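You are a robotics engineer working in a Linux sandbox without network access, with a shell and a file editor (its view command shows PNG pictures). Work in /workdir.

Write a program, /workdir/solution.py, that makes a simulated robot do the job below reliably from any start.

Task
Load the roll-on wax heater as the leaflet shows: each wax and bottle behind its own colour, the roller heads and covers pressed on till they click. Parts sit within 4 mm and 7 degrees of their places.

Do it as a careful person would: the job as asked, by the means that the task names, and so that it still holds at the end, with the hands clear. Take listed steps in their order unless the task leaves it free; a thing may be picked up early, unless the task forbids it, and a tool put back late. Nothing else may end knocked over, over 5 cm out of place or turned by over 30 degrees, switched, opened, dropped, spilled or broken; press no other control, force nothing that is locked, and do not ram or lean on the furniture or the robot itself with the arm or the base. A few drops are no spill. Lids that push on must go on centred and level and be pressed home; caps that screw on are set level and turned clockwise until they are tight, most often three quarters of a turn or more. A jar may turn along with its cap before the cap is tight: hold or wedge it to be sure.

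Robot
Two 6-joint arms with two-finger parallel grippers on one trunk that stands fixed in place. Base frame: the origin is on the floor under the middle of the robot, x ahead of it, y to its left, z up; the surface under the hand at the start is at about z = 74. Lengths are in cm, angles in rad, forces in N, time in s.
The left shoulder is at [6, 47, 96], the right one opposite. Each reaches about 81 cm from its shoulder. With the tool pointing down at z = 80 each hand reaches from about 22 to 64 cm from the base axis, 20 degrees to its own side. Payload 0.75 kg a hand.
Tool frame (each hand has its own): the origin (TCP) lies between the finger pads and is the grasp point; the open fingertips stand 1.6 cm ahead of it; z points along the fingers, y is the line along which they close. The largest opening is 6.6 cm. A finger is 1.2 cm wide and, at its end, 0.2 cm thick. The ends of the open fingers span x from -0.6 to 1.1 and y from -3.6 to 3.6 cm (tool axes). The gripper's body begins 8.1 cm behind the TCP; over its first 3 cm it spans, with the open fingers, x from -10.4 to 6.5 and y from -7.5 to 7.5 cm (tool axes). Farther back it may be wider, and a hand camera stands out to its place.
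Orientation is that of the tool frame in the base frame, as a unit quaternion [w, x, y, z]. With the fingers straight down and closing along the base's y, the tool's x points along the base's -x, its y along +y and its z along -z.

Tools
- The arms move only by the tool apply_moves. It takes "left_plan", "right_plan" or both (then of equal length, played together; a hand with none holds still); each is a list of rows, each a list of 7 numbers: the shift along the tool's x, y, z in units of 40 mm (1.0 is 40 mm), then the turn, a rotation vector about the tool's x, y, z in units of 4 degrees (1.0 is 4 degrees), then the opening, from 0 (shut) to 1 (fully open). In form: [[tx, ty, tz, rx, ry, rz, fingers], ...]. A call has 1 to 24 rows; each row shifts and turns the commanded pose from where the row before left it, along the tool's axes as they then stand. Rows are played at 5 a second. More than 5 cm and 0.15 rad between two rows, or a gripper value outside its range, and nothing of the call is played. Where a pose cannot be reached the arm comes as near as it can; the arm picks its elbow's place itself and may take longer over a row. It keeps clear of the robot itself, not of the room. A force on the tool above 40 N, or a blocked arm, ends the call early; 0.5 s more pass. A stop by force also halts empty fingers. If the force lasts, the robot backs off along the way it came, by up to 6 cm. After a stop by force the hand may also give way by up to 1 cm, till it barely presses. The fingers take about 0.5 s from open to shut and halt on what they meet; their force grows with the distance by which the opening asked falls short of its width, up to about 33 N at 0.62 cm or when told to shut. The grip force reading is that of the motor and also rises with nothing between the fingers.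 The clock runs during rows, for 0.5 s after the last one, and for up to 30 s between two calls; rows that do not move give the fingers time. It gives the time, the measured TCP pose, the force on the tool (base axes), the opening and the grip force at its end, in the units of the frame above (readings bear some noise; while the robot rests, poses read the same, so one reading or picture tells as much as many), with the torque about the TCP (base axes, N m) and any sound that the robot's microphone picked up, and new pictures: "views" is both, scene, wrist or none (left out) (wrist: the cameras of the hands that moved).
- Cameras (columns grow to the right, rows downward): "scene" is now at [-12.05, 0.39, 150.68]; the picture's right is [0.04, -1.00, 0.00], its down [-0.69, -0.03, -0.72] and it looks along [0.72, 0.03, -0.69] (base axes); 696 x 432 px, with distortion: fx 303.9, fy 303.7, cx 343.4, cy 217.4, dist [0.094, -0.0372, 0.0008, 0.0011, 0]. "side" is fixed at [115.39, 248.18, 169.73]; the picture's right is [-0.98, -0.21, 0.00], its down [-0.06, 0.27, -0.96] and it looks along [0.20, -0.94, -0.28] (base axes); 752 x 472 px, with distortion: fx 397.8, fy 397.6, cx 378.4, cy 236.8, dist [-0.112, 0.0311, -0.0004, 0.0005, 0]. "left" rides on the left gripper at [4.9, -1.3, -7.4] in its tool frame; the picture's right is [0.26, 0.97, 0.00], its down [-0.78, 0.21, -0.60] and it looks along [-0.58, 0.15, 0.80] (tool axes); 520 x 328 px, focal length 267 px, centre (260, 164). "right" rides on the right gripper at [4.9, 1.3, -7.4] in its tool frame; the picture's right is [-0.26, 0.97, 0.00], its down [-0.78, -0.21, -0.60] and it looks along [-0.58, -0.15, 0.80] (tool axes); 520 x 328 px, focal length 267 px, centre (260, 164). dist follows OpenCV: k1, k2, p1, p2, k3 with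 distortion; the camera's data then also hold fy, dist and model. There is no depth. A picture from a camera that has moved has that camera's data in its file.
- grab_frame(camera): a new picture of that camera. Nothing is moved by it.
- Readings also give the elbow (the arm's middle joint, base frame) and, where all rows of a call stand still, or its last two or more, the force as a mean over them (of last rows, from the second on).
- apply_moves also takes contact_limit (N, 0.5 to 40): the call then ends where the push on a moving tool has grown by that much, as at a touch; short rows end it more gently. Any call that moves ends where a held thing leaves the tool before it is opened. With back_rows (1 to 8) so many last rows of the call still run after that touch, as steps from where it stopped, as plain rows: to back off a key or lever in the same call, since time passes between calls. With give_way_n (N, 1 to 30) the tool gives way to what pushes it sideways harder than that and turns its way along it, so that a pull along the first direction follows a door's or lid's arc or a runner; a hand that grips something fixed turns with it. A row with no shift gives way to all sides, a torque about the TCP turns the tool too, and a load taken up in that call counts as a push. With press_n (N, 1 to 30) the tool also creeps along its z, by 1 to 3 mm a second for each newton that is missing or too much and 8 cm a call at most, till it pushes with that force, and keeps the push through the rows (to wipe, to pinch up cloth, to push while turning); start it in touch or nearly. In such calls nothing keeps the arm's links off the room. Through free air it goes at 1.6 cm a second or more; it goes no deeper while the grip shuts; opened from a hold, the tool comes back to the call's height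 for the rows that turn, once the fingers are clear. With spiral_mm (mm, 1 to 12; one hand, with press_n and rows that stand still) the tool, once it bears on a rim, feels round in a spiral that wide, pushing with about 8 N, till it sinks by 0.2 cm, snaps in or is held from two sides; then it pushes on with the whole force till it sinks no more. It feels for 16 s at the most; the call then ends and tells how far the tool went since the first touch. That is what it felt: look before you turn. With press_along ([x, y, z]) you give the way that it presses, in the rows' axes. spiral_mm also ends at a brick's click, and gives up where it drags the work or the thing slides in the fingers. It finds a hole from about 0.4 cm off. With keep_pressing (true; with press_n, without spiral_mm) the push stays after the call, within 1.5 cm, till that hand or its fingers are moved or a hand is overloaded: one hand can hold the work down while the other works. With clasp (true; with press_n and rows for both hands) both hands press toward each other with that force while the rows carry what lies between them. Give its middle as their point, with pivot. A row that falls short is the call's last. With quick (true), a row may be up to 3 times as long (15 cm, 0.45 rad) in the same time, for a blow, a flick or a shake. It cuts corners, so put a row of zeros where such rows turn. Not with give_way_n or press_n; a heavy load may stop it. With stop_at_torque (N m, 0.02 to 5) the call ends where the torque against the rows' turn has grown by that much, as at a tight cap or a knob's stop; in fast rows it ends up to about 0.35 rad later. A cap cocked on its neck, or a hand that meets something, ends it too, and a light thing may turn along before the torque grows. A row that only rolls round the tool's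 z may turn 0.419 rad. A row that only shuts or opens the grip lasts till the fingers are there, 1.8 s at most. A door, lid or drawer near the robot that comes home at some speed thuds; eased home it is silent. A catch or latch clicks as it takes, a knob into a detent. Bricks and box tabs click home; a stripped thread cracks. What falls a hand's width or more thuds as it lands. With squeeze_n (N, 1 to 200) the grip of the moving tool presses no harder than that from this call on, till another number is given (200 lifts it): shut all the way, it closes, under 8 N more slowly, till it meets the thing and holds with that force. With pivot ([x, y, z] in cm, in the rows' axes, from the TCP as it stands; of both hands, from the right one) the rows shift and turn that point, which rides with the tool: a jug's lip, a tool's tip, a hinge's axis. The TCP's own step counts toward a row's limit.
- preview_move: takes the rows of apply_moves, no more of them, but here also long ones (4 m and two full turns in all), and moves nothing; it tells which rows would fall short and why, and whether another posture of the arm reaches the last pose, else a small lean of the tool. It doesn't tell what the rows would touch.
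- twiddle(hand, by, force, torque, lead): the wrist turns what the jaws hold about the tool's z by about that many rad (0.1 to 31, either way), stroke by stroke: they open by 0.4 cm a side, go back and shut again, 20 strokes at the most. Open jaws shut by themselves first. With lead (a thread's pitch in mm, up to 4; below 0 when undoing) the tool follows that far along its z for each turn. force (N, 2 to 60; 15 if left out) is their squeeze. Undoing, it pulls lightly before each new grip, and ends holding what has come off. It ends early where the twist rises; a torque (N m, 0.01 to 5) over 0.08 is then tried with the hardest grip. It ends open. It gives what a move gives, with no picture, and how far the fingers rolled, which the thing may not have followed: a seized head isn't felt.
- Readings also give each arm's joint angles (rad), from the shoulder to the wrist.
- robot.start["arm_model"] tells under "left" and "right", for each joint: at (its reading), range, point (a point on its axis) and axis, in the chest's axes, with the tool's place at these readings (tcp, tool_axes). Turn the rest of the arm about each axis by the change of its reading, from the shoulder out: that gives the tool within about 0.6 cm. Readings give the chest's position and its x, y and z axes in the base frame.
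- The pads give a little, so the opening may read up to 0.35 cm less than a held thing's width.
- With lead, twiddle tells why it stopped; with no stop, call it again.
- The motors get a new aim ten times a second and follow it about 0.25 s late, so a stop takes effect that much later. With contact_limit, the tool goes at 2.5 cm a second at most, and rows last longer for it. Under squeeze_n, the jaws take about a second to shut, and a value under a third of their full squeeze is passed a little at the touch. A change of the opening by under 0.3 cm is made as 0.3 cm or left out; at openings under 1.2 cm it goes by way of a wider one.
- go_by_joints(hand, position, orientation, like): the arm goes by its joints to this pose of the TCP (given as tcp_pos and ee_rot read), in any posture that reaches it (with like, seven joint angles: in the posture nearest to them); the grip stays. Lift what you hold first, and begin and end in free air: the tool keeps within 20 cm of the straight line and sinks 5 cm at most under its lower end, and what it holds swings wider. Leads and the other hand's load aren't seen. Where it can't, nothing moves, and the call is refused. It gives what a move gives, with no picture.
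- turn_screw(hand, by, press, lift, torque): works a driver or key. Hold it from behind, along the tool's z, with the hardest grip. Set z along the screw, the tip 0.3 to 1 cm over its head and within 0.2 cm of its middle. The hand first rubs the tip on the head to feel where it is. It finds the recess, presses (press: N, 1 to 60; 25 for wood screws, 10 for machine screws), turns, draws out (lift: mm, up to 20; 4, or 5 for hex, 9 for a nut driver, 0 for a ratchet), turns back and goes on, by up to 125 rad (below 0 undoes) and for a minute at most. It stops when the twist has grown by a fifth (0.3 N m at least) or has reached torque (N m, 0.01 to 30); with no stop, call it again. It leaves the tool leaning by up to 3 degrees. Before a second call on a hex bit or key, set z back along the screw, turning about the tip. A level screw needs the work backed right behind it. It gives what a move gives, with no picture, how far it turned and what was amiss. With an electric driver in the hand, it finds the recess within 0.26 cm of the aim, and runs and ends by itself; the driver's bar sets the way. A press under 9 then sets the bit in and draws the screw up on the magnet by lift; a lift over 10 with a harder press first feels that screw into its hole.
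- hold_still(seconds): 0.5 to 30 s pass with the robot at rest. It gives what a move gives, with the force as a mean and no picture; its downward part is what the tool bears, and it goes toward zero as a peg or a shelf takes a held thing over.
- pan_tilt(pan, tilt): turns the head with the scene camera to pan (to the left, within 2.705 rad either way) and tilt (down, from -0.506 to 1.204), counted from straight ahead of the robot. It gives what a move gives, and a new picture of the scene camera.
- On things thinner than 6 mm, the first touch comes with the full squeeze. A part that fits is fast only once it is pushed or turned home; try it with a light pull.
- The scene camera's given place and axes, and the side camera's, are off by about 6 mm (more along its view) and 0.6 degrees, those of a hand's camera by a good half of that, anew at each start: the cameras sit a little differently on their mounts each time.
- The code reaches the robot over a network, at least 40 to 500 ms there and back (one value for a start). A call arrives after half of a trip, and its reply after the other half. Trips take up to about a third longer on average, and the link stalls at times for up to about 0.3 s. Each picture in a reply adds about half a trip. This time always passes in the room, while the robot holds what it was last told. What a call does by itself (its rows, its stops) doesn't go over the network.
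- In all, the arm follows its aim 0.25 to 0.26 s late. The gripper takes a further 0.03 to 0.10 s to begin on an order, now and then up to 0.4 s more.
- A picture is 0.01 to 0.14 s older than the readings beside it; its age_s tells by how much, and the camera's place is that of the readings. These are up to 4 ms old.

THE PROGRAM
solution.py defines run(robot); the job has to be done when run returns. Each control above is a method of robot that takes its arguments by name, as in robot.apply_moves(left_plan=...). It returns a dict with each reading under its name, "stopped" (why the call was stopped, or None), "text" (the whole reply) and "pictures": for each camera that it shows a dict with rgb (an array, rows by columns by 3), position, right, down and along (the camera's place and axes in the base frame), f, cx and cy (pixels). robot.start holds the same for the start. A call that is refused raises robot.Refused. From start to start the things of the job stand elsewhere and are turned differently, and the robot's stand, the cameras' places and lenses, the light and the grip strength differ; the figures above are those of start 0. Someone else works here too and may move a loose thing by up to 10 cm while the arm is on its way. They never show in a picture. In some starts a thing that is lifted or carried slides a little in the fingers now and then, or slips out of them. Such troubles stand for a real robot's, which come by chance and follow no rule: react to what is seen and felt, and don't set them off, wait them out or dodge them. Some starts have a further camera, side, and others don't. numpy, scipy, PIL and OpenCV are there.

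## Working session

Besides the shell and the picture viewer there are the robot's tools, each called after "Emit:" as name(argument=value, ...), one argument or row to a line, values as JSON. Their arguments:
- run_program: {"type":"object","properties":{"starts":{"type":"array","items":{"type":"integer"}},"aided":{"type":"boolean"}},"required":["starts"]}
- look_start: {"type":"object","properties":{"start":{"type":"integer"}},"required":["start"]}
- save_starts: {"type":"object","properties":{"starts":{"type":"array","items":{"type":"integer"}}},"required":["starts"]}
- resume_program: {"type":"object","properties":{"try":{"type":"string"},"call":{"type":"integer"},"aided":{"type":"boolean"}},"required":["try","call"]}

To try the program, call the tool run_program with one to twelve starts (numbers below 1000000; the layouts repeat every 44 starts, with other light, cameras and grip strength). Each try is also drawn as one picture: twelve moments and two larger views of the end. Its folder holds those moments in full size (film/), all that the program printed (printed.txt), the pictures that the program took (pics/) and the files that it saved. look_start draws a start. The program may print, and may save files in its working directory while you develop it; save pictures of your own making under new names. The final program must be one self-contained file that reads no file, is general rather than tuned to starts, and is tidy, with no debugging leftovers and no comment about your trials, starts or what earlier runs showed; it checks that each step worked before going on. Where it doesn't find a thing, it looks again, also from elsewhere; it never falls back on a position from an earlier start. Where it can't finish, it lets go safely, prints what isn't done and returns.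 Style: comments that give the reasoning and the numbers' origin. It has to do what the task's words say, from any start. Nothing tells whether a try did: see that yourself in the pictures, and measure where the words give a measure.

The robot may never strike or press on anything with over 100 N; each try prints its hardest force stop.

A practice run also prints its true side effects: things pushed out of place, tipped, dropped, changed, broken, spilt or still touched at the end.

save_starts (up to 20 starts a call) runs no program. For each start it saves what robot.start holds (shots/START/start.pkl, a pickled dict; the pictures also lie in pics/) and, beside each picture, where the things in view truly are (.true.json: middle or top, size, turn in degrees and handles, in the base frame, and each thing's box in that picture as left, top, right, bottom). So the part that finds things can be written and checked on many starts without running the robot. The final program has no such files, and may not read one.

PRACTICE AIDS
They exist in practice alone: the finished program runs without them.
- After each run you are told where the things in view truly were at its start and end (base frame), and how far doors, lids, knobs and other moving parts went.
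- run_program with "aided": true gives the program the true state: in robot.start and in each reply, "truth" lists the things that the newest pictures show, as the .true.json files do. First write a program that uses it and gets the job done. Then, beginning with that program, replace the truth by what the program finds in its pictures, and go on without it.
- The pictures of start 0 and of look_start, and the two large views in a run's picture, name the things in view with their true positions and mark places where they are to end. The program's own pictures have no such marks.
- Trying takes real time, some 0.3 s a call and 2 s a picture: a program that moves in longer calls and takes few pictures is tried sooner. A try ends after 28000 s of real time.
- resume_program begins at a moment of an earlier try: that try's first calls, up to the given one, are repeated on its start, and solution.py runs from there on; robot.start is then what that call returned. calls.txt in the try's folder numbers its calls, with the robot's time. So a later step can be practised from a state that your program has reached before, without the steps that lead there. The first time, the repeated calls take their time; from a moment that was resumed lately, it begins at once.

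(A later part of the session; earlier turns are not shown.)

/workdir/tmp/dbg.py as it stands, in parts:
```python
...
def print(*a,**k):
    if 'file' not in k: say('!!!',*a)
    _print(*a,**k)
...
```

```bash
cd /workdir && cat tmp/u4.py | cut -c1-250; python3 tmp/u4.py 047_start4464 280 395 -8 | cut -c1-230
```

```text
exec(open('/workdir/tmp/rp.py').read())
f=open(f'/workdir/runs/{sys.argv[1]}/log.pkl','rb'); last=None
for i in range(1,int(sys.argv[3])):
    r=pickle.load(f)
    if i<int(sys.argv[2]) or not r.get('truth'): continue
    s=' | '.join('%s %s t%d y%d'%(t['name'][-10:],t['centre'],t['tilt'],t['yaw']) for t in r['truth'] if abs(t['centre'][0]-28.5)<2.5 and abs(t['centre'][1]-float(sys.argv[4]))<3)
    if s!=last: print(i,r['call'],s)
    last=s
280 grab_frame hand piece [28.5, -7.9, 79.6] t0 y-95 |  cartridge [28.5, -7.9, 81.2] t1 y-95 | oller head [28.0, -7.6, 91.2] t2 y-95
281 apply_moves hand piece [28.5, -7.9, 79.6] t0 y-95 |  cartridge [28.5, -7.9, 81.2] t1 y-95 | oller head [28.0, -7.5, 91.3] t2 y-95
282 apply_moves hand piece [28.5, -7.9, 79.6] t0 y-95 |  cartridge [28.5, -7.9, 81.2] t1 y-95 | oller head [28.1, -7.5, 91.3] t2 y-95
283 apply_moves hand piece [28.5, -7.9, 79.6] t0 y-95 |  cartridge [28.5, -7.9, 81.2] t1 y-95 | oller head [28.6, -7.8, 91.2] t1 y-95
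284 apply_moves hand piece [28.5, -7.9, 79.6] t0 y-95 |  cartridge [28.5, -7.9, 81.2] t1 y-95 | oller head [28.4, -7.9, 90.9] t1 y-95
285 apply_moves hand piece [28.5, -7.9, 79.6] t0 y-95 |  cartridge [28.5, -7.9, 81.2] t1 y-95 | oller head [28.4, -7.9, 89.6] t1 y-96
286 apply_moves hand piece [28.5, -7.9, 79.6] t0 y-95 |  cartridge [28.5, -7.9, 81.2] t1 y-95 | oller head [28.5, -8.0, 88.8] t1 y-96
287 apply_moves hand piece [28.5, -7.9, 79.6] t0 y-95 |  cartridge [28.5, -7.9, 81.2] t1 y-95 | oller head [28.6, -7.8, 88.7] t2 y-96
289 apply_moves hand piece [28.6, -7.9, 79.6] t0 y-94 |  cartridge [28.6, -7.9, 81.2] t1 y-94 | oller head [28.7, -7.9, 87.7] t1 y-96
290 apply_moves hand piece [28.6, -7.9, 79.6] t0 y-94 |  cartridge [28.6, -7.9, 81.2] t1 y-94 | oller head [28.7, -7.8, 87.7] t1 y-96
291 apply_moves hand piece [28.6, -7.9, 79.6] t0 y-94 |  cartridge [28.6, -7.9, 81.2] t1 y-95 | oller head [28.7, -7.8, 87.7] t1 y-96
292 apply_moves hand piece [28.6, -7.9, 79.6] t0 y-94 |  cartridge [28.6, -7.8, 81.2] t1 y-95 | oller head [28.7, -7.8, 87.6] t0 y-96
293 apply_moves hand piece [28.5, -8.0, 79.7] t0 y-94 |  cartridge [28.6, -8.0, 81.2] t0 y-95 | oller head [28.6, -8.0, 87.7] t1 y-96
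294 apply_moves hand piece [28.6, -8.0, 79.6] t0 y-95 |  cartridge [28.6, -8.0, 81.2] t0 y-95 | oller head [28.7, -7.9, 87.7] t1 y-96
301 apply_moves hand piece [28.6, -8.0, 79.6] t0 y-95 |  cartridge [28.6, -8.0, 81.2] t0 y-95 | oller head [28.8, -7.9, 87.6] t8 y-96
302 apply_moves hand piece [28.6, -8.0, 79.6] t0 y-95 |  cartridge [28.6, -7.9, 81.2] t0 y-95 | oller head [28.9, -8.0, 87.5] t11 y-96
303 apply_moves hand piece [28.6, -8.0, 79.6] t0 y-95 |  cartridge [28.5, -8.0, 81.2] t0 y-95 | oller head [28.8, -8.0, 87.5] t13 y-96
304 apply_moves hand piece [28.5, -8.0, 79.6] t0 y-95 |  cartridge [28.5, -8.0, 81.2] t0 y-95 | oller head [28.9, -8.0, 87.4] t15 y-96
307 apply_moves hand piece [28.5, -8.0, 79.6] t0 y-95 |  cartridge [28.5, -8.0, 81.2] t0 y-95 | oller head [28.8, -8.0, 87.4] t15 y-96
309 apply_moves hand piece [28.5, -8.0, 79.6] t0 y-95 |  cartridge [28.4, -8.0, 81.2] t0 y-95 | oller head [28.8, -8.0, 87.4] t15 y-96
316 apply_moves hand piece [28.5, -8.0, 79.6] t0 y-95 |  cartridge [28.5, -8.0, 81.2] t0 y-95 | oller head [28.8, -8.0, 87.4] t15 y-96
317 apply_moves hand piece [28.5, -8.0, 79.6] t0 y-95 |  cartridge [28.5, -8.0, 81.2] t0 y-95 | oller head [28.8, -8.0, 87.4] t16 y-96
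318 apply_moves hand piece [28.5, -8.0, 79.6] t0 y-95 |  cartridge [28.5, -7.9, 81.2] t0 y-95 | oller head [28.8, -8.0, 87.4] t16 y-96
320 apply_moves hand piece [28.5, -7.9, 79.6] t0 y-95 |  cartridge [28.5, -7.9, 81.2] t0 y-95 | oller head [28.8, -8.0, 87.4] t16 y-96
321 apply_moves hand piece [28.5, -7.9, 79.6] t0 y-95 |  cartridge [28.5, -7.9, 81.2] t0 y-95 | oller head [28.9, -8.0, 87.4] t16 y-96
322 apply_moves hand piece [28.5, -7.9, 79.6] t0 y-95 |  cartridge [28.5, -7.9, 81.2] t0 y-95 | oller head [28.8, -8.0, 87.4] t16 y-96
331 apply_moves hand piece [28.5, -7.9, 79.6] t0 y-95 |  cartridge [28.5, -7.9, 81.2] t0 y-95 | oller head [28.9, -7.9, 87.4] t16 y-96
336 apply_moves hand piece [28.5, -7.9, 79.7] t0 y-95 |  cartridge [28.5, -7.9, 81.2] t0 y-95 | oller head [28.9, -8.0, 87.4] t16 y-96
337 apply_moves hand piece [28.5, -7.9, 79.6] t0 y-95 |  cartridge [28.5, -7.9, 81.2] t0 y-95 | oller head [28.9, -8.0, 87.4] t16 y-96
346 apply_moves hand piece [28.3, -7.9, 79.8] t5 y-95 |  cartridge [28.1, -7.9, 81.3] t4 y-95 | oller head [28.0, -7.9, 87.5] t11 y-96
347 apply_moves hand piece [28.0, -8.1, 82.6] t5 y-95 |  cartridge [27.9, -8.1, 84.2] t4 y-95 | oller head [27.8, -8.1, 90.4] t12 y-96
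348 apply_moves hand piece [29.7, -8.3, 82.6] t15 y-95 |  cartridge [29.3, -8.2, 84.1] t15 y-95 | oller head [28.0, -8.0, 90.2] t2 y-96
349 apply_moves hand piece [29.6, -8.3, 82.6] t15 y-95 |  cartridge [29.2, -8.3, 84.1] t14 y-95 | oller head [28.0, -8.0, 90.2] t2 y-96
351 apply_moves hand piece [29.5, -8.3, 82.7] t14 y-95 |  cartridge [29.1, -8.3, 84.2] t14 y-95 | oller head [28.0, -8.0, 90.3] t2 y-96
353 apply_moves hand piece [30.1, -8.4, 83.0] t15 y-95 |  cartridge [29.7, -8.3, 84.5] t14 y-95 | oller head [28.5, -8.0, 90.6] t2 y-96
354 apply_moves hand piece [29.9, -8.2, 83.1] t14 y-94 |  cartridge [29.5, -8.1, 84.6] t14 y-95 | oller head [28.4, -7.8, 90.7] t2 y-96
355 apply_moves hand piece [29.9, -8.2, 81.8] t14 y-95 |  cartridge [29.5, -8.1, 83.3] t14 y-95 | oller head [28.4, -7.8, 89.4] t2 y-96
356 apply_moves hand piece [30.0, -7.9, 81.7] t14 y-95 |  cartridge [29.6, -7.8, 83.1] t14 y-95 | oller head [28.5, -7.6, 89.3] t1 y-96
357 apply_moves hand piece [29.8, -7.9, 81.6] t16 y-94 |  cartridge [29.4, -7.8, 83.1] t16 y-95 | oller head [28.1, -7.6, 89.1] t1 y-95
359 apply_moves hand piece [30.1, -7.9, 81.6] t15 y-94 |  cartridge [29.6, -7.8, 83.1] t15 y-95 | oller head [28.4, -7.5, 89.2] t2 y-95
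361 apply_moves hand piece [29.8, -7.9, 81.6] t6 y-94 |  cartridge [29.6, -7.9, 83.1] t6 y-95 | oller head [29.3, -7.8, 89.2] t5 y-95
362 apply_moves hand piece [29.8, -8.4, 85.0] t6 y-94 |  cartridge [29.7, -8.3, 86.5] t5 y-95 | oller head [29.3, -8.2, 92.6] t5 y-95
364 apply_moves hand piece [29.5, -8.4, 85.2] t6 y-95 |  cartridge [29.3, -8.4, 86.7] t6 y-95 | oller head [28.9, -8.4, 92.9] t4 y-96
365 apply_moves hand piece [29.5, -8.4, 85.4] t6 y-95 |  cartridge [29.3, -8.3, 86.9] t6 y-95 | oller head [28.9, -8.4, 93.0] t4 y-96
366 apply_moves hand piece [29.3, -8.6, 85.1] t6 y-95 |  cartridge [29.1, -8.5, 86.6] t5 y-95 | oller head [28.7, -8.5, 92.8] t4 y-96
367 apply_moves hand piece [29.2, -8.7, 85.1] t5 y-95 |  cartridge [29.0, -8.7, 86.6] t5 y-95 | oller head [28.7, -8.6, 92.8] t5 y-96
368 apply_moves hand piece [29.0, -8.8, 84.9] t5 y-95 |  cartridge [28.9, -8.8, 86.5] t5 y-95 | oller head [28.6, -8.7, 92.6] t5 y-96
369 apply_moves hand piece [28.5, -9.7, 82.9] t5 y-95 |  cartridge [28.4, -9.5, 84.4] t4 y-96 | oller head [28.2, -9.2, 90.5] t7 y-96
370 apply_moves hand piece [29.3, -8.7, 82.7] t5 y-95 |  cartridge [29.1, -8.6, 84.2] t5 y-96 | oller head [28.8, -8.5, 90.4] t5 y-96
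371 apply_moves hand piece [29.2, -8.7, 82.5] t5 y-95 |  cartridge [29.1, -8.6, 84.1] t5 y-96 | oller head [28.7, -8.5, 90.2] t5 y-96
372 apply_moves hand piece [29.1, -8.9, 82.2] t5 y-95 |  cartridge [29.0, -8.8, 83.8] t5 y-96 | oller head [28.7, -8.7, 89.9] t5 y-96
373 apply_moves hand piece [29.2, -8.8, 82.2] t5 y-95 |  cartridge [29.0, -8.7, 83.7] t5 y-96 | oller head [28.7, -8.6, 89.9] t5 y-96
374 apply_moves hand piece [29.2, -8.7, 82.2] t5 y-95 |  cartridge [29.1, -8.6, 83.7] t5 y-96 | oller head [28.7, -8.6, 89.9] t4 y-96
375 apply_moves hand piece [29.1, -8.8, 81.9] t5 y-95 |  cartridge [28.9, -8.7, 83.4] t5 y-96 | oller head [28.6, -8.6, 89.6] t5 y-96
377 apply_moves hand piece [29.2, -8.6, 81.8] t5 y-95 |  cartridge [29.0, -8.6, 83.4] t5 y-96 | oller head [28.7, -8.5, 89.5] t4 y-96
378 apply_moves hand piece [29.1, -8.8, 81.8] t5 y-95 |  cartridge [29.0, -8.7, 83.3] t5 y-96 | oller head [28.7, -8.6, 89.5] t5 y-96
379 apply_moves hand piece [29.1, -8.8, 81.7] t4 y-95 |  cartridge [28.9, -8.7, 83.3] t4 y-96 | oller head [28.7, -8.6, 89.4] t4 y-96
380 apply_moves hand piece [29.1, -8.7, 81.7] t4 y-95 |  cartridge [29.0, -8.6, 83.2] t4 y-96 | oller head [28.7, -8.4, 89.3] t4 y-96
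381 apply_moves hand piece [29.1, -8.7, 81.7] t4 y-95 |  cartridge [28.9, -8.6, 83.2] t4 y-96 | oller head [28.7, -8.4, 89.3] t4 y-96
382 apply_moves hand piece [29.1, -8.7, 81.6] t4 y-95 |  cartridge [28.9, -8.6, 83.2] t4 y-96 | oller head [28.7, -8.4, 89.3] t4 y-96
383 apply_moves hand piece [28.9, -8.9, 81.7] t4 y-95 |  cartridge [28.8, -8.8, 83.2] t4 y-96 | oller head [28.6, -8.6, 89.2] t4 y-96
384 apply_moves hand piece [28.9, -8.9, 81.6] t4 y-95 |  cartridge [28.8, -8.8, 83.2] t4 y-96 | oller head [28.5, -8.6, 89.1] t2 y-96
385 apply_moves hand piece [29.2, -8.7, 83.3] t3 y-95 |  cartridge [29.0, -8.6, 84.9] t3 y-96 | oller head [28.8, -8.5, 90.8] t1 y-96
386 apply_moves hand piece [29.4, -8.8, 81.6] t0 y-95 |  cartridge [29.3, -8.8, 83.2] t0 y-96 | oller head [29.4, -8.8, 89.2] t3 y-96
```

```bash
cd /workdir && python3 - <<'E'
import cv2,numpy as np
ims=[cv2.imread(f'runs/047_start4464/m{n:04d}.jpg') for n in (298,341,352,390)]
print([i.shape for i in ims])
out=[]
for i in ims:
    W=i.shape[1]//2
    out.append(np.hstack([i[100:,W*k+260:W*k+780] for k in (0,1)]))
cv2.imwrite('tmp/a.png',cv2.resize(np.vstack([np.hstack(out[:2]),np.hstack(out[2:])]),None,fx=.85,fy=.85))
E
sed -n '/^def piece_shape/,/^def cover_shape/p' src/b_parts.py
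```

```text
[(656, 2080, 3), (656, 2080, 3), (656, 2080, 3), (656, 2080, 3)]
def piece_shape():
    s = Shape((6.4, 3.8, 8.5), falls=((EX, 90), (EY, 90), (EX, 180)))
    s.box((6.4, 3.8), 0, 7.8)
    s.walls((5.8, 3.16), (5.1, 2.5), 7.7, 8.2)
    s.walls((5.8, 3.16), (5.5, 2.86), 7.7, 8.5)
    for size, z, weight in (((5.8, 3.16), 7.8, 0.7), ((5.8, 3.16), 8.5, 0.7), ((5.1, 2.5), 7.8, 0.7), ((5.1, 2.5), 8.2, 0.4)):
        s.rectangle(size, z, weight=weight)
    s.uprights((5.8, 3.16), 7.8, 8.5, weight=0.7)
    # The window is an oval.
    oval = [(0, 4.0), (0.63, 4.27), (0.89, 4.9), (0.89, 5.9), (0.63, 6.53), (0, 6.8)]
    for y, k, (a, b) in itertools.product((-1.9, 1.9), (-1, 1), itertools.pairwise(oval)):
        s.line((k * a[0], y, a[1]), (k * b[0], y, b[1]), side=(k * (b[1] - a[1]), 0, a[0] - b[0]), contrast=1, margin=0)
    s.paint("mauve", (-2.4, 2.4), (-1.9, 1.9), (2.6, 4.8, 7))
    s.paint("purple", (-3.2, 3.2), (-1, 1), (2.6, 4.8, 7))
    s.paint("purple", (-1.2, 0, 1.2), (-0.5, 0.5), [7.8])
    return s.finish()


def cartridge_shape(colour):
    s = Shape((5.0, 2.4, 10.6))
    s.box((5.0, 2.4), 0, 9.8)
    s.box((4.2, 1.56), 9.8, 10.42, weight=0.5)
    s.rectangle((4.09, 1.24), 10.6, weight=0.5)
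    s.block((4.09, 1.24), 10.42, 10.6)
    for y in (-1.2, 1.2):
        for k, z in ((-1, 2.6), (1, 7.45)):
            s.line((k * 2.03, y, 2.6), (k * 2.03, y, 7.45), side=(-k, 0, 0), contrast=1)
            s.line((-2.03, y, z), (2.03, y, z), side=(0, 0, -k), contrast=1)
    s.paint(colour, (-1.8, 0, 1.8), (-1.2, 1.2), (0.7, 8, 9.3))
    s.paint(colour, (-2.5, 2.5), (-0.6, 0.6), (1, 5, 9))
    s.paint(colour, (-1.5, 0, 1.5), [0], [10.6])
    return s.finish()


def head_shape():
    s = Shape((5.0, 2.4, 2.8), falls=((EX, 111), (EX, 90), (EY, 90), (EX, 175)))
    s.box((5.0, 2.4), 0, 1.38)
    s.rectangle((4.25, 1.62), 0, contrast=-1)
    s.rod((-2.2, 0, 2.14), (2.2, 0, 2.14), 0.66)
    s.block((4.6, 0.9), 1.38, 2.6)
    for x in (-2.5, 2.5):
        s.block((0.25, 1.38), 1.38, 2.68, (x * 0.95, 0))
        s.line((x, -0.69, 2.68), (x, 0.69, 2.68))
        for y in (-0.69, 0.69):
            s.line((x, y, 1.38), (x, y, 2.68))
    s.paint("pale", (-1.8, 0, 1.8), (-1.2, 1.2), [0.7])
    s.paint("pale", (-1.8, 0, 1.8), [0], [2.7])
    s.paint("dull", (-3.4, 3.4), (-0.8, 0.8), [0.6])
    s.paint("dull", (-1.2, 1.2), (-2.2, 2.2), [0])
    return s.finish()


def cover_shape():
```

```bash
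cd /workdir && cat > tmp/u9.py <<'E'
import glob,re,collections
import numpy as np
F=collections.defaultdict(list)
for f in sorted(glob.glob('runs/0[3-9]*/debug.txt')):
    txt=open(f).read()
    for blk in re.split(r'(?m)^#\d+ SEAT ',txt)[1:]:
        name=blk.split(' t ')[0]
        kind='head' if 'head' in name else 'cover' if 'cover' in name else None
        pokes=re.findall(r'#(\d+)-(\d+) poke ([-\d.]+)',blk)
        if kind:
            L=[(int(m[1]),float(m[2]),float(m[3]),'heard' in m[0]) for m in re.finditer(r'#(\d+) [lr] miss r\[.*?\] p\[\S+ \S+ (\S+)\] F \[\S+ \S+ (\S+)\].*',blk)]
            k=[i for i,x in enumerate(L) if x[3]]
            if k: F[kind].append((max(x[2] for x in L[max(k[0]-3,0):k[0]]),f[5:-10],name))
        if pokes:
            tr=re.findall(r'#(\d+) v2.*true mid \[(.*?)\] yaw (\S+) tilt (\S+)',blk)
            print(f[5:-10],name,[p[2] for p in pokes],[t[1:] for t in tr if int(pokes[0][0])<=int(t[0])<=int(pokes[-1][1])+5][:3], 'maxF %.0f'%max([x[2] for x in L if x[0]<int(pokes[0][0])]) if kind else '')
for k,v in F.items():
    a=np.array([x[0] for x in v]); print(k,len(a),'force before click pct',np.percentile(a,[10,50,75,90,95,100]).round(0), sorted(v)[-4:])
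E
python3 tmp/u9.py | cut -c1-260
```

```text
036_start82 rose cartridge ['0.70'] [('0.02 0.70 8.00', '0', '1'), ('0.02 0.70 7.30', '0', '1')] 
043_start4414 honey roller head ['-0.27'] [('0.04 0.80 13.10', '1', '1'), ('0.04 0.80 13.10', '1', '1'), ('0.04 0.80 13.10', '1', '1')] maxF 29
043_start4418 honey cartridge ['0.92'] [('-8.10 0.70 8.20', '1', '1'), ('-8.00 0.70 7.20', '1', '0')] 
043_start4426 aloe cover ['0.64'] [('8.22 0.51 12.80', '0', '2'), ('8.04 0.92 12.20', '0', '0')] maxF 29
043_start4428 honey roller head ['0.66'] [('-8.08 0.94 13.80', '0', '3'), ('-7.99 0.84 13.10', '0', '1')] maxF 33
047_start4448 rose cover ['0.02'] [('0.01 0.80 12.30', '-1', '0'), ('0.01 0.80 12.20', '-1', '0')] maxF 11
047_start4464 aloe roller head ['0.51', '0.17', '0.18'] [('7.94 1.00 13.70', '-1', '1'), ('8.03 1.10 13.40', '-1', '15'), ('8.03 1.10 13.40', '-1', '16')] maxF 32
047_start4464 aloe cover ['-1.78', '-1.77'] [('8.00 0.30 10.40', '1', '6'), ('8.00 0.30 10.40', '1', '6'), ('7.94 -0.11 10.30', '1', '6')] maxF 18
head 111 force before click pct [13. 17. 19. 21. 23. 33.] [(25.0, '047_start4464', 'rose roller head'), (26.3, '047_start4464', 'aloe roller head'), (29.9, '035_start3403', 'honey roller head'), (33.2, '043_start4428', 'honey roller head')]
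cover 106 force before click pct [ 9. 15. 16. 19. 20. 29.] [(20.1, '042_start4413', 'aloe cover'), (21.1, '042_start4418', 'rose cover'), (22.6, '033_start2010', 'rose cover'), (28.6, '043_start4426', 'aloe cover')]
```

```bash
cd /workdir && cat > tmp/u10.py <<'E'
exec(open('/workdir/tmp/rp.py').read())
import collections
for run in sys.argv[1:]:
    f=open(f'/workdir/runs/{run}/log.pkl','rb'); Q=collections.deque(maxlen=6); i=0
    while i<700:
        try: r=pickle.load(f); i+=1
        except Exception: break
        if 'time' not in r: continue
        r.pop('pictures',None); Q.append(r)
        if r.get('heard') and 'snap' in str(r['heard']):
            n=min(('left','right'),key=lambda n:r[n+'_opening']); p=np.array(r[n+'_tcp_pos'])
            what='roller' if r[n+'_opening']<3 else 'cover'
            out=[]
            for q in Q:
                c=[t for t in q.get('truth',[]) if what in t['name'] and np.linalg.norm(np.array(t['centre'][:2])-p[:2])<3]
                if c and q[n+'_force'][2]>4: out.append('%.1f/t%d z%.2f F%.0f'%(c[0]['centre'][2],c[0]['tilt'],q[n+'_tcp_pos'][2]-p[2],q[n+'_force'][2]))
            print(run[-4:],i,what,n[0],' | '.join(out))
E
python3 tmp/u10.py 047_start4464 047_start4446 047_start4448 047_start4450 | cut -c1-200
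```

```text
4464 384 roller r 89.4/t4 z0.39 F10 | 89.3/t4 z0.30 F14 | 89.3/t4 z0.28 F23 | 89.3/t4 z0.27 F26 | 89.2/t4 z0.25 F17 | 89.1/t2 z0.00 F32
4464 418 roller r 87.5/t7 z0.44 F8 | 87.5/t7 z0.44 F13 | 87.5/t7 z0.43 F18 | 87.4/t6 z0.34 F21 | 87.3/t4 z0.21 F25 | 87.1/t2 z0.00 F28
4464 449 roller r 87.7/t2 z0.60 F11 | 87.5/t1 z0.40 F8 | 87.5/t2 z0.36 F8 | 87.5/t2 z0.34 F14 | 87.5/t2 z0.34 F21 | 87.1/t2 z0.00 F24
4464 645 cover l 86.2/t1 z0.06 F12 | 86.2/t0 z0.00 F14
4446 288 roller r 87.8/t1 z0.70 F5 | 87.6/t1 z0.44 F14 | 87.3/t1 z0.15 F14 | 87.1/t1 z0.00 F20
4446 316 roller r 87.8/t2 z0.65 F5 | 87.6/t2 z0.47 F13 | 87.5/t2 z0.31 F18 | 87.1/t2 z0.00 F22
4446 344 roller r 87.7/t3 z0.66 F8 | 87.6/t3 z0.52 F11 | 87.5/t3 z0.42 F17 | 87.1/t2 z0.00 F21
4446 385 cover l 86.8/t0 z0.74 F6 | 86.3/t0 z0.13 F8 | 86.3/t0 z0.12 F10 | 86.2/t0 z0.11 F14 | 86.1/t0 z0.00 F22
4446 426 cover l 86.8/t0 z0.77 F17 | 86.3/t1 z0.18 F5 | 86.3/t1 z0.15 F10 | 86.2/t1 z0.12 F16 | 86.2/t0 z0.00 F18
4446 473 cover l 86.3/t1 z0.11 F8 | 86.2/t0 z0.00 F13
4448 263 roller r 87.6/t2 z0.39 F14 | 87.2/t2 z0.00 F14
4448 289 roller r 87.7/t2 z0.54 F7 | 87.5/t2 z0.29 F13 | 87.2/t2 z0.00 F18
4448 317 roller r 87.7/t2 z0.57 F6 | 87.7/t2 z0.50 F13 | 87.5/t2 z0.32 F18 | 87.1/t2 z0.00 F21
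4448 362 cover l 86.3/t1 z0.10 F8 | 86.2/t1 z0.07 F14 | 86.2/t1 z0.06 F19 | 86.2/t1 z0.00 F27
4448 410 roller l 87.2/t2 z0.12 F4 | 87.2/t2 z0.00 F11
4448 450 cover l 86.9/t0 z0.72 F17 | 86.8/t0 z0.72 F16 | 86.3/t1 z0.17 F5 | 86.3/t1 z0.12 F13 | 86.2/t1 z0.09 F18 | 86.2/t0 z0.00 F21
4450 251 roller r 87.7/t2 z0.60 F5 | 87.5/t2 z0.34 F16 | 87.2/t2 z0.00 F16
4450 279 roller r 87.8/t2 z0.68 F6 | 87.6/t3 z0.46 F15 | 87.5/t3 z0.38 F19 | 87.1/t2 z0.00 F22
4450 311 roller r 88.0/t4 z0.86 F14 | 87.5/t5 z0.44 F10 | 87.5/t3 z0.45 F12 | 87.5/t4 z0.40 F18 | 87.4/t4 z0.34 F20 | 87.1/t3 z0.00 F22
4450 352 cover l 86.8/t2 z0.65 F12 | 86.3/t2 z0.16 F8 | 86.3/t2 z0.14 F9 | 86.2/t2 z0.08 F15 | 86.2/t1 z0.00 F22
4450 400 cover l 86.2/t1 z0.11 F12 | 86.2/t0 z0.10 F16 | 86.2/t0 z0.00 F21
4450 438 cover l 86.3/t0 z0.13 F10 | 86.3/t0 z0.09 F15 | 86.1/t0 z0.00 F23
```

```bash
cd /workdir && awk '/SEAT honey roller head/{f=1} /SEAT aloe cover/{exit} f' runs/043_start4414/debug.txt | cut -c1-190 | tail -42 | grep -v "confirm" | head -34; echo; awk '/SEAT honey roller head/{f=1} /SEAT aloe cover/{exit} f' runs/043_start4428/debug.txt | cut -c1-190 | tail -16
```

```text
  #999-1001 inspect [48.14 -47.80 75.31] lean 111 sc 0.53 -> None true [29.3, -6.9, 87.2] tilt 1 yaw 94.0
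  #1001-1003 inspect [58.49 -47.97 75.31] lean 111 sc 0.48 -> None true [29.3, -6.9, 87.2] tilt 1 yaw 94.0
  #1003-1005 inspect [64.76 -51.01 76.70] lean 90 sc 0.48 -> None true [29.3, -6.9, 87.2] tilt 1 yaw 94.0
  #1006-1008 inspect [23.46 -47.11 76.70] lean 90 sc 0.58 -> None true [29.3, -6.9, 87.2] tilt 1 yaw 94.0
  #1008-1010 inspect [45.20 -47.09 76.70] lean 90 sc 0.51 -> None true [29.3, -6.9, 87.2] tilt 1 yaw 94.0
  #1010-1013 inspect [19.58 -58.49 75.53] lean 175 sc 0.51 -> None true [29.3, -6.9, 87.2] tilt 1 yaw 94.0
  #1013-1015 inspect [53.58 -47.75 76.71] lean 90 sc 0.47 -> None true [29.3, -6.9, 87.2] tilt 1 yaw 94.0
  #1015-1016 inspect [19.59 -52.79 75.54] lean 175 sc 0.47 -> None true [29.3, -6.9, 87.2] tilt 1 yaw 94.0
  #1016-1018 inspect [29.80 -47.93 75.53] lean 175 sc 0.46 -> None true [29.3, -6.9, 87.2] tilt 1 yaw 94.0
  #1019-1021 inspect [75.78 -47.98 75.54] lean 175 sc 0.56 -> None true [29.3, -6.9, 87.2] tilt 1 yaw 94.0
  #1023-1025 inspect [39.21 37.18 75.52] lean 175 sc 0.56 -> None true [18.1, 7.4, 75.1] tilt 111 yaw -88.0
  #1027-1029 inspect [41.06 33.04 76.70] lean 90 sc 0.46 -> None true [18.1, 7.4, 75.1] tilt 111 yaw -88.0
  #1030-1032 inspect [18.55 8.96 75.60] lean 0 sc 0.61 -> None true [18.1, 7.4, 75.1] tilt 111 yaw -88.0
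  #1032-1034 inspect [48.30 32.53 75.31] lean 111 sc 0.47 -> None true [28.8, 1.1, 87.1] tilt 1 yaw -86.0
  #1034-1036 inspect [59.33 31.70 75.31] lean 111 sc 0.46 -> None true [28.8, 1.1, 87.1] tilt 1 yaw -86.0
  #1038-1040 inspect [52.69 34.00 75.32] lean 111 sc 0.46 -> None true [28.8, 1.1, 87.1] tilt 1 yaw -86.0
  #1042-1044 inspect [45.96 43.03 75.33] lean 111 sc 0.58 -> None true [18.1, 7.4, 75.1] tilt 111 yaw -88.0
  #1044-1046 inspect [66.69 45.71 75.31] lean 111 sc 0.52 -> None true [28.8, 1.1, 87.1] tilt 1 yaw -86.0
  #1046-1048 inspect [75.32 36.62 76.70] lean 90 sc 0.51 -> None true [28.8, 1.1, 87.1] tilt 1 yaw -86.0
  #1048-1050 inspect [53.83 44.68 75.32] lean 111 sc 0.50 -> None true [28.8, 1.1, 87.1] tilt 1 yaw -86.0
  #1052-1054 inspect [38.78 -19.14 75.32] lean 111 sc 0.51 -> None true [29.3, -6.9, 87.2] tilt 1 yaw 94.0
  #1054-1056 inspect [38.92 -12.81 75.31] lean 111 sc 0.51 -> None true [29.3, -6.9, 87.2] tilt 1 yaw 94.0
  #1060-1063 inspect [18.77 6.23 75.29] lean 110 sc 0.64 -> None true [18.1, 7.4, 75.1] tilt 111 yaw -88.0
  #1063-1066 inspect [51.15 -7.14 76.70] lean 90 sc 0.50 -> None true [29.3, -6.9, 87.2] tilt 1 yaw 94.0
  #1068-1070 inspect [50.20 46.73 75.59] lean 0 sc 0.54 -> None true [18.1, 7.4, 75.1] tilt 111 yaw -88.0
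  #1070-1072 inspect [63.22 50.87 75.54] lean 175 sc 0.45 -> None true [28.8, 1.1, 87.1] tilt 1 yaw -86.0
  #1076-1078 inspect [37.64 48.50 75.31] lean 111 sc 0.54 -> None true [18.1, 7.4, 75.1] tilt 111 yaw -88.0
  #1082-1084 inspect [54.51 36.02 75.53] lean 175 sc 0.48 -> None true [28.8, 1.1, 87.1] tilt 1 yaw -86.0
  #1084-1086 inspect [46.68 38.51 75.32] lean 111 sc 0.48 -> None true [18.1, 7.4, 75.1] tilt 111 yaw -88.0
  #1090-1092 inspect [64.02 43.06 75.31] lean 111 sc 0.56 -> None true [28.8, 1.1, 87.1] tilt 1 yaw -86.0
  #1097-1099 inspect [49.19 -31.25 75.32] lean 111 sc 0.50 -> None true [29.3, -6.9, 87.2] tilt 1 yaw 94.0
  #1100-1102 inspect [43.23 -46.58 75.32] lean 111 sc 0.54 -> None true [29.3, -6.9, 87.2] tilt 1 yaw 94.0
  #1102-1104 inspect [38.28 -47.26 75.51] lean 175 sc 0.48 -> None true [29.3, -6.9, 87.2] tilt 1 yaw 94.0
  #1104-1106 inspect [69.74 -48.39 75.30] lean 111 sc 0.46 -> None true [29.3, -6.9, 87.2] tilt 1 yaw 94.0

      #301 r miss r[-0.12 0.04 -0.33] p[-0.01 0.02 -0.07] F [0.10 1.40 1.70] w 2.31 
      #302 r miss r[-0.04 -0.27 0.12] p[0.03 0.02 -0.12] F [0.50 1.50 0.90] w 2.31 
      #303 r miss r[0.05 0.34 -0.12] p[-0.08 0.07 -0.10] F [0.30 0.30 0.60] w 2.31 
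   #304 v1 mid [-8.01 0.72 14.59] foot [-8.01 0.70 13.19] yaw 0.1 lean 0.6 sup 0.78/25 true mid [-8.09 0.74 14.70] yaw 0 tilt 1 | chg r[0.07 0.27 -0.24] p[0.10 0.04 0.10]
      #305 r miss r[0.23 -0.37 -0.15] p[0.30 0.02 0.38] F [0.90 0.70 8.60] w 2.31 
      #306 r miss r[0.55 -0.53 -0.18] p[0.35 0.06 0.65] F [0.90 0.40 15.80] w 2.31 
      #307 r miss r[0.64 -0.46 -0.09] p[0.32 0.06 0.63] F [-0.70 0.00 19.90] w 2.31 
      #308 r miss r[0.55 -0.71 -0.04] p[0.32 0.00 0.57] F [-0.70 -2.30 23.30] w 2.32 
      #309 r miss r[0.47 -0.95 -0.07] p[0.30 -0.01 0.52] F [1.40 2.10 27.60] w 2.32 
      #310 r miss r[0.38 -1.03 -0.08] p[0.35 -0.02 0.48] F [0.70 2.20 33.20] w 2.34 
      #311 r miss r[-0.09 -0.18 -0.28] p[0.11 -0.10 0.08] F [-2.30 -3.90 -1.30] w 2.34 
      #312 r miss r[-0.02 -0.43 -0.24] p[0.25 0.00 0.34] F [-2.40 -3.90 -0.90] w 4.24 
   #316 v2 mid [-7.97 0.87 13.75] foot [-7.95 0.85 12.35] yaw 0.3 lean 1.1 sup 0.78/66 true mid [-8.08 0.94 13.80] yaw 0 tilt 3 | chg r[-0.62 1.03 0.30] p[0.04 0.18 0.10]
      #323 r miss r[-0.10 -0.41 0.03] p[-0.00 -0.10 -0.03] F [0.90 1.60 25.40] w 0.67 {'heard': 'snap'}
  #316-325 poke 0.66
   #329 v2 mid [-7.96 0.80 13.09] foot [-7.95 0.80 11.69] yaw 0.3 lean 0.3 sup 0.78/68 true mid [-7.99 0.84 13.10] yaw 0 tilt 1 | chg r[0.49 -0.83 -0.00] p[-0.05 0.00 -0.01]
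```

```bash
cd /workdir && awk '/SEAT honey roller head/{f=1} /SEAT aloe cover/{exit} f' runs/043_start4414/debug.txt | cut -c1-170 | grep -n "poke\|!!!\|heard\|v2" | head -24; echo; awk '/SEAT aloe cover/{f=1} /SEAT rose cover/{exit} f' runs/043_start4426/debug.txt | cut -c1-170 | tail -15;  awk '/SEAT rose cover/{f=1} /SEAT honey cover/{exit} f' runs/047_start4448/debug.txt | cut -c1-170 | tail -11
```

```text
9:   #597 v2 mid [-8.17 2.00 17.05] foot [-8.23 1.95 15.66] yaw -0.6 lean 3.1 sup 0.64/47 true mid [-7.43 1.49 17.10] yaw 3 tilt 4 | chg r[2.19 2.80 -2.95] p[0.99 -0.13 -0.
23:   #614 v2 mid [-8.08 0.77 12.88] foot [-8.05 0.77 11.48] yaw 3.0 lean 1.3 sup 0.45/55 true mid [0.04 0.80 13.10] yaw 1 tilt 1 | chg r[-0.56 0.61 -0.48] p[0.06 -0.27 -0.2
24:   #614 v2 mid [-7.15 0.70 12.95] foot [-7.09 0.58 11.56] yaw 1.5 lean 5.6 sup 0.47/55 true mid [0.04 0.80 13.10] yaw 1 tilt 1 | chg r[-2.16 5.24 -2.10] p[-0.10 -1.24 -0.
25:   #614 v2 mid [-7.64 0.34 12.62] foot [-7.45 0.53 11.25] yaw 4.0 lean 10.8 sup 0.44/51 true mid [0.04 0.80 13.10] yaw 1 tilt 1 | chg r[-8.20 7.49 -0.07] p[-0.16 -0.87 -0
26:   #614 v2 mid [-7.79 0.90 13.20] foot [-7.68 0.46 11.87] yaw 3.8 lean 19.0 sup 0.47/57 true mid [0.04 0.80 13.10] yaw 1 tilt 1 | chg r[-3.25 3.79 0.22] p[-0.23 -0.65 0.1
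27:   #614 v2 mid [-8.01 0.82 12.40] foot [-8.41 0.83 11.06] yaw 5.8 lean 16.5 sup 0.46/52 true mid [0.04 0.80 13.10] yaw 1 tilt 1 | chg r[2.37 -1.52 1.77] p[0.11 0.09 -0.70
28:   #614 v2 mid [-8.07 0.81 12.98] foot [-7.88 0.69 11.60] yaw 7.1 lean 9.3 sup 0.50/57 true mid [0.04 0.80 13.10] yaw 1 tilt 1 | chg r[7.61 7.16 2.44] p[-0.01 -0.44 -0.16
29:  #614-619 poke -0.27
30:   #623 v2 mid [-7.69 0.81 13.04] foot [-7.64 0.81 11.64] yaw 3.0 lean 1.9 sup 0.40/57 true mid [0.04 0.80 13.10] yaw 1 tilt 1 | chg r[-0.64 -0.33 0.04] p[0.06 -0.41 -0.1
31:   #623 v2 mid [-6.98 0.93 13.17] foot [-6.82 0.87 11.78] yaw 3.5 lean 6.9 sup 0.47/60 true mid [0.04 0.80 13.10] yaw 1 tilt 1 | chg r[-5.20 2.18 0.33] p[0.15 -1.23 0.03]
32:   #623 v2 mid [-7.95 0.62 12.87] foot [-7.96 0.97 11.52] yaw -0.5 lean 14.6 sup 0.48/56 true mid [0.04 0.80 13.10] yaw 1 tilt 1 | chg r[1.80 0.22 -3.47] p[0.21 -0.08 -0.
33:   #623 v2 mid [-8.18 1.36 12.56] foot [-8.19 0.79 11.28] yaw 1.0 lean 24.0 sup 0.53/55 true mid [0.04 0.80 13.10] yaw 1 tilt 1 | chg r[1.13 8.81 -2.09] p[0.02 0.13 -0.47
34:   #623 v2 mid [-8.14 1.17 12.93] foot [-8.40 0.91 11.58] yaw 4.0 lean 15.1 sup 0.44/58 true mid [0.04 0.80 13.10] yaw 1 tilt 1 | chg r[-3.04 9.05 3.17] p[0.13 0.35 -0.17
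35:   #623 v2 mid [-8.22 0.84 13.01] foot [-8.05 0.73 11.63] yaw 4.7 lean 8.3 sup 0.49/57 true mid [0.04 0.80 13.10] yaw 1 tilt 1 | chg r[8.97 5.47 0.66] p[-0.04 -0.00 -0.12
36:!!! honey roller head: the roller head does not sit as it should
39:!!! honey roller head: a part is no longer where it was
141:!!! looking for a part: the right hand has no free way
200:!!! honey roller head: no such part is in sight and within reach

      #323 l miss r[-0.15 0.15 -0.20] p[0.11 -0.03 0.17] F [0.50 -0.70 1.60] w 3.67 
      #324 l miss r[-0.16 -0.17 -0.15] p[0.24 0.03 0.13] F [0.40 -1.20 0.80] w 3.67 
      #325 l miss r[-0.16 0.04 0.15] p[0.15 0.01 0.07] F [1.10 0.00 1.70] w 3.67 
   #329 v3 mid [7.93 1.02 13.25] foot [7.95 0.87 10.32] yaw -0.0 lean 3.1 sup 0.71/162 true mid [7.84 0.93 13.40] yaw 1 tilt 1 | chg r[-0.23 2.92 -0.10] p[-0.10 0.05 -0.1
      #330 l miss r[-0.44 -0.23 -0.28] p[-0.17 -0.11 0.32] F [1.30 -0.40 6.70] w 3.67 
      #331 l miss r[-0.52 -0.14 -0.30] p[-0.15 -0.12 0.32] F [-1.40 4.40 11.20] w 3.67 
      #332 l miss r[-0.44 -0.25 -0.44] p[-0.17 -0.12 0.31] F [-3.00 1.80 16.20] w 3.67 
      #333 l miss r[-0.44 -0.25 -0.44] p[-0.17 -0.12 0.29] F [-1.60 3.50 20.30] w 3.67 
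      #334 l miss r[-0.43 -0.28 -0.60] p[-0.23 -0.11 0.25] F [-0.10 3.10 28.60] w 3.67 
      #335 l miss r[-0.27 0.06 -0.49] p[-0.22 -0.26 0.58] F [-1.60 5.70 -1.60] w 3.67 
      #336 l miss r[-0.33 0.14 -0.58] p[-0.21 -0.28 0.60] F [-1.10 2.70 -0.90] w 5.59 
   #340 v2 mid [8.27 0.50 12.73] foot [8.19 0.51 9.81] yaw 0.4 lean 1.7 sup 0.76/130 true mid [8.22 0.51 12.80] yaw 0 tilt 2 | chg r[1.99 -0.27 0.77] p[-0.06 0.09 -0.20]
      #345 l miss r[-0.55 0.19 -0.46] p[-0.35 -0.16 0.34] F [-1.60 0.80 19.00] w 0.62 {'heard': 'snap'}
  #340-347 poke 0.64
   #351 v2 mid [8.02 0.86 12.03] foot [7.96 0.76 9.11] yaw 0.7 lean 2.4 sup 0.70/114 true mid [8.04 0.92 12.20] yaw 0 tilt 0 | chg r[-0.36 2.21 0.36] p[0.24 0.24 -0.06]
      #393 l miss r[-0.12 0.07 0.04] p[-0.04 -0.08 -0.00] F [0.10 0.20 0.90] w 3.67 
   #397 v3 mid [0.14 0.65 13.30] foot [0.10 0.67 10.37] yaw -0.1 lean 1.0 sup 0.73/139 true mid [0.11 0.80 13.40] yaw 0 tilt 1 | chg r[1.68 -0.23 -0.00] p[-0.01 0.06 0.13
      #398 l miss r[0.14 0.12 -0.22] p[-0.01 -0.02 -0.03] F [-0.10 -1.10 0.60] w 3.67 
      #399 l miss r[0.47 0.44 -0.21] p[-0.08 0.08 -0.49] F [-0.30 0.20 5.70] w 3.67 
      #400 l miss r[0.47 0.44 -0.21] p[-0.08 0.09 -0.51] F [0.90 -0.70 11.40] w 3.67 
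      #401 l miss r[0.39 0.36 -0.21] p[-0.05 0.05 0.00] F [-0.10 2.00 10.70] w 3.67 
      #402 l miss r[0.47 0.44 -0.05] p[-0.07 0.05 -0.29] F [1.40 -0.10 0.90] w 5.58 
   #406 v2 mid [0.08 0.60 12.13] foot [0.03 0.67 9.20] yaw -0.1 lean 1.7 sup 0.69/128 true mid [0.01 0.80 12.30] yaw -1 tilt 0 | chg r[0.60 -1.57 0.22] p[0.06 -0.08 0.04]
      #410 l miss r[-0.24 -0.08 -0.00] p[0.15 -0.01 0.14] F [0.90 1.10 11.20] w 0.51 {'heard': 'snap'}
  #406-412 poke 0.02
   #416 v2 mid [0.06 0.62 12.01] foot [0.03 0.69 9.09] yaw -0.1 lean 1.6 sup 0.66/114 true mid [0.01 0.80 12.20] yaw -1 tilt 0 | chg r[-0.26 -0.08 0.00] p[0.02 0.00 -0.09
```

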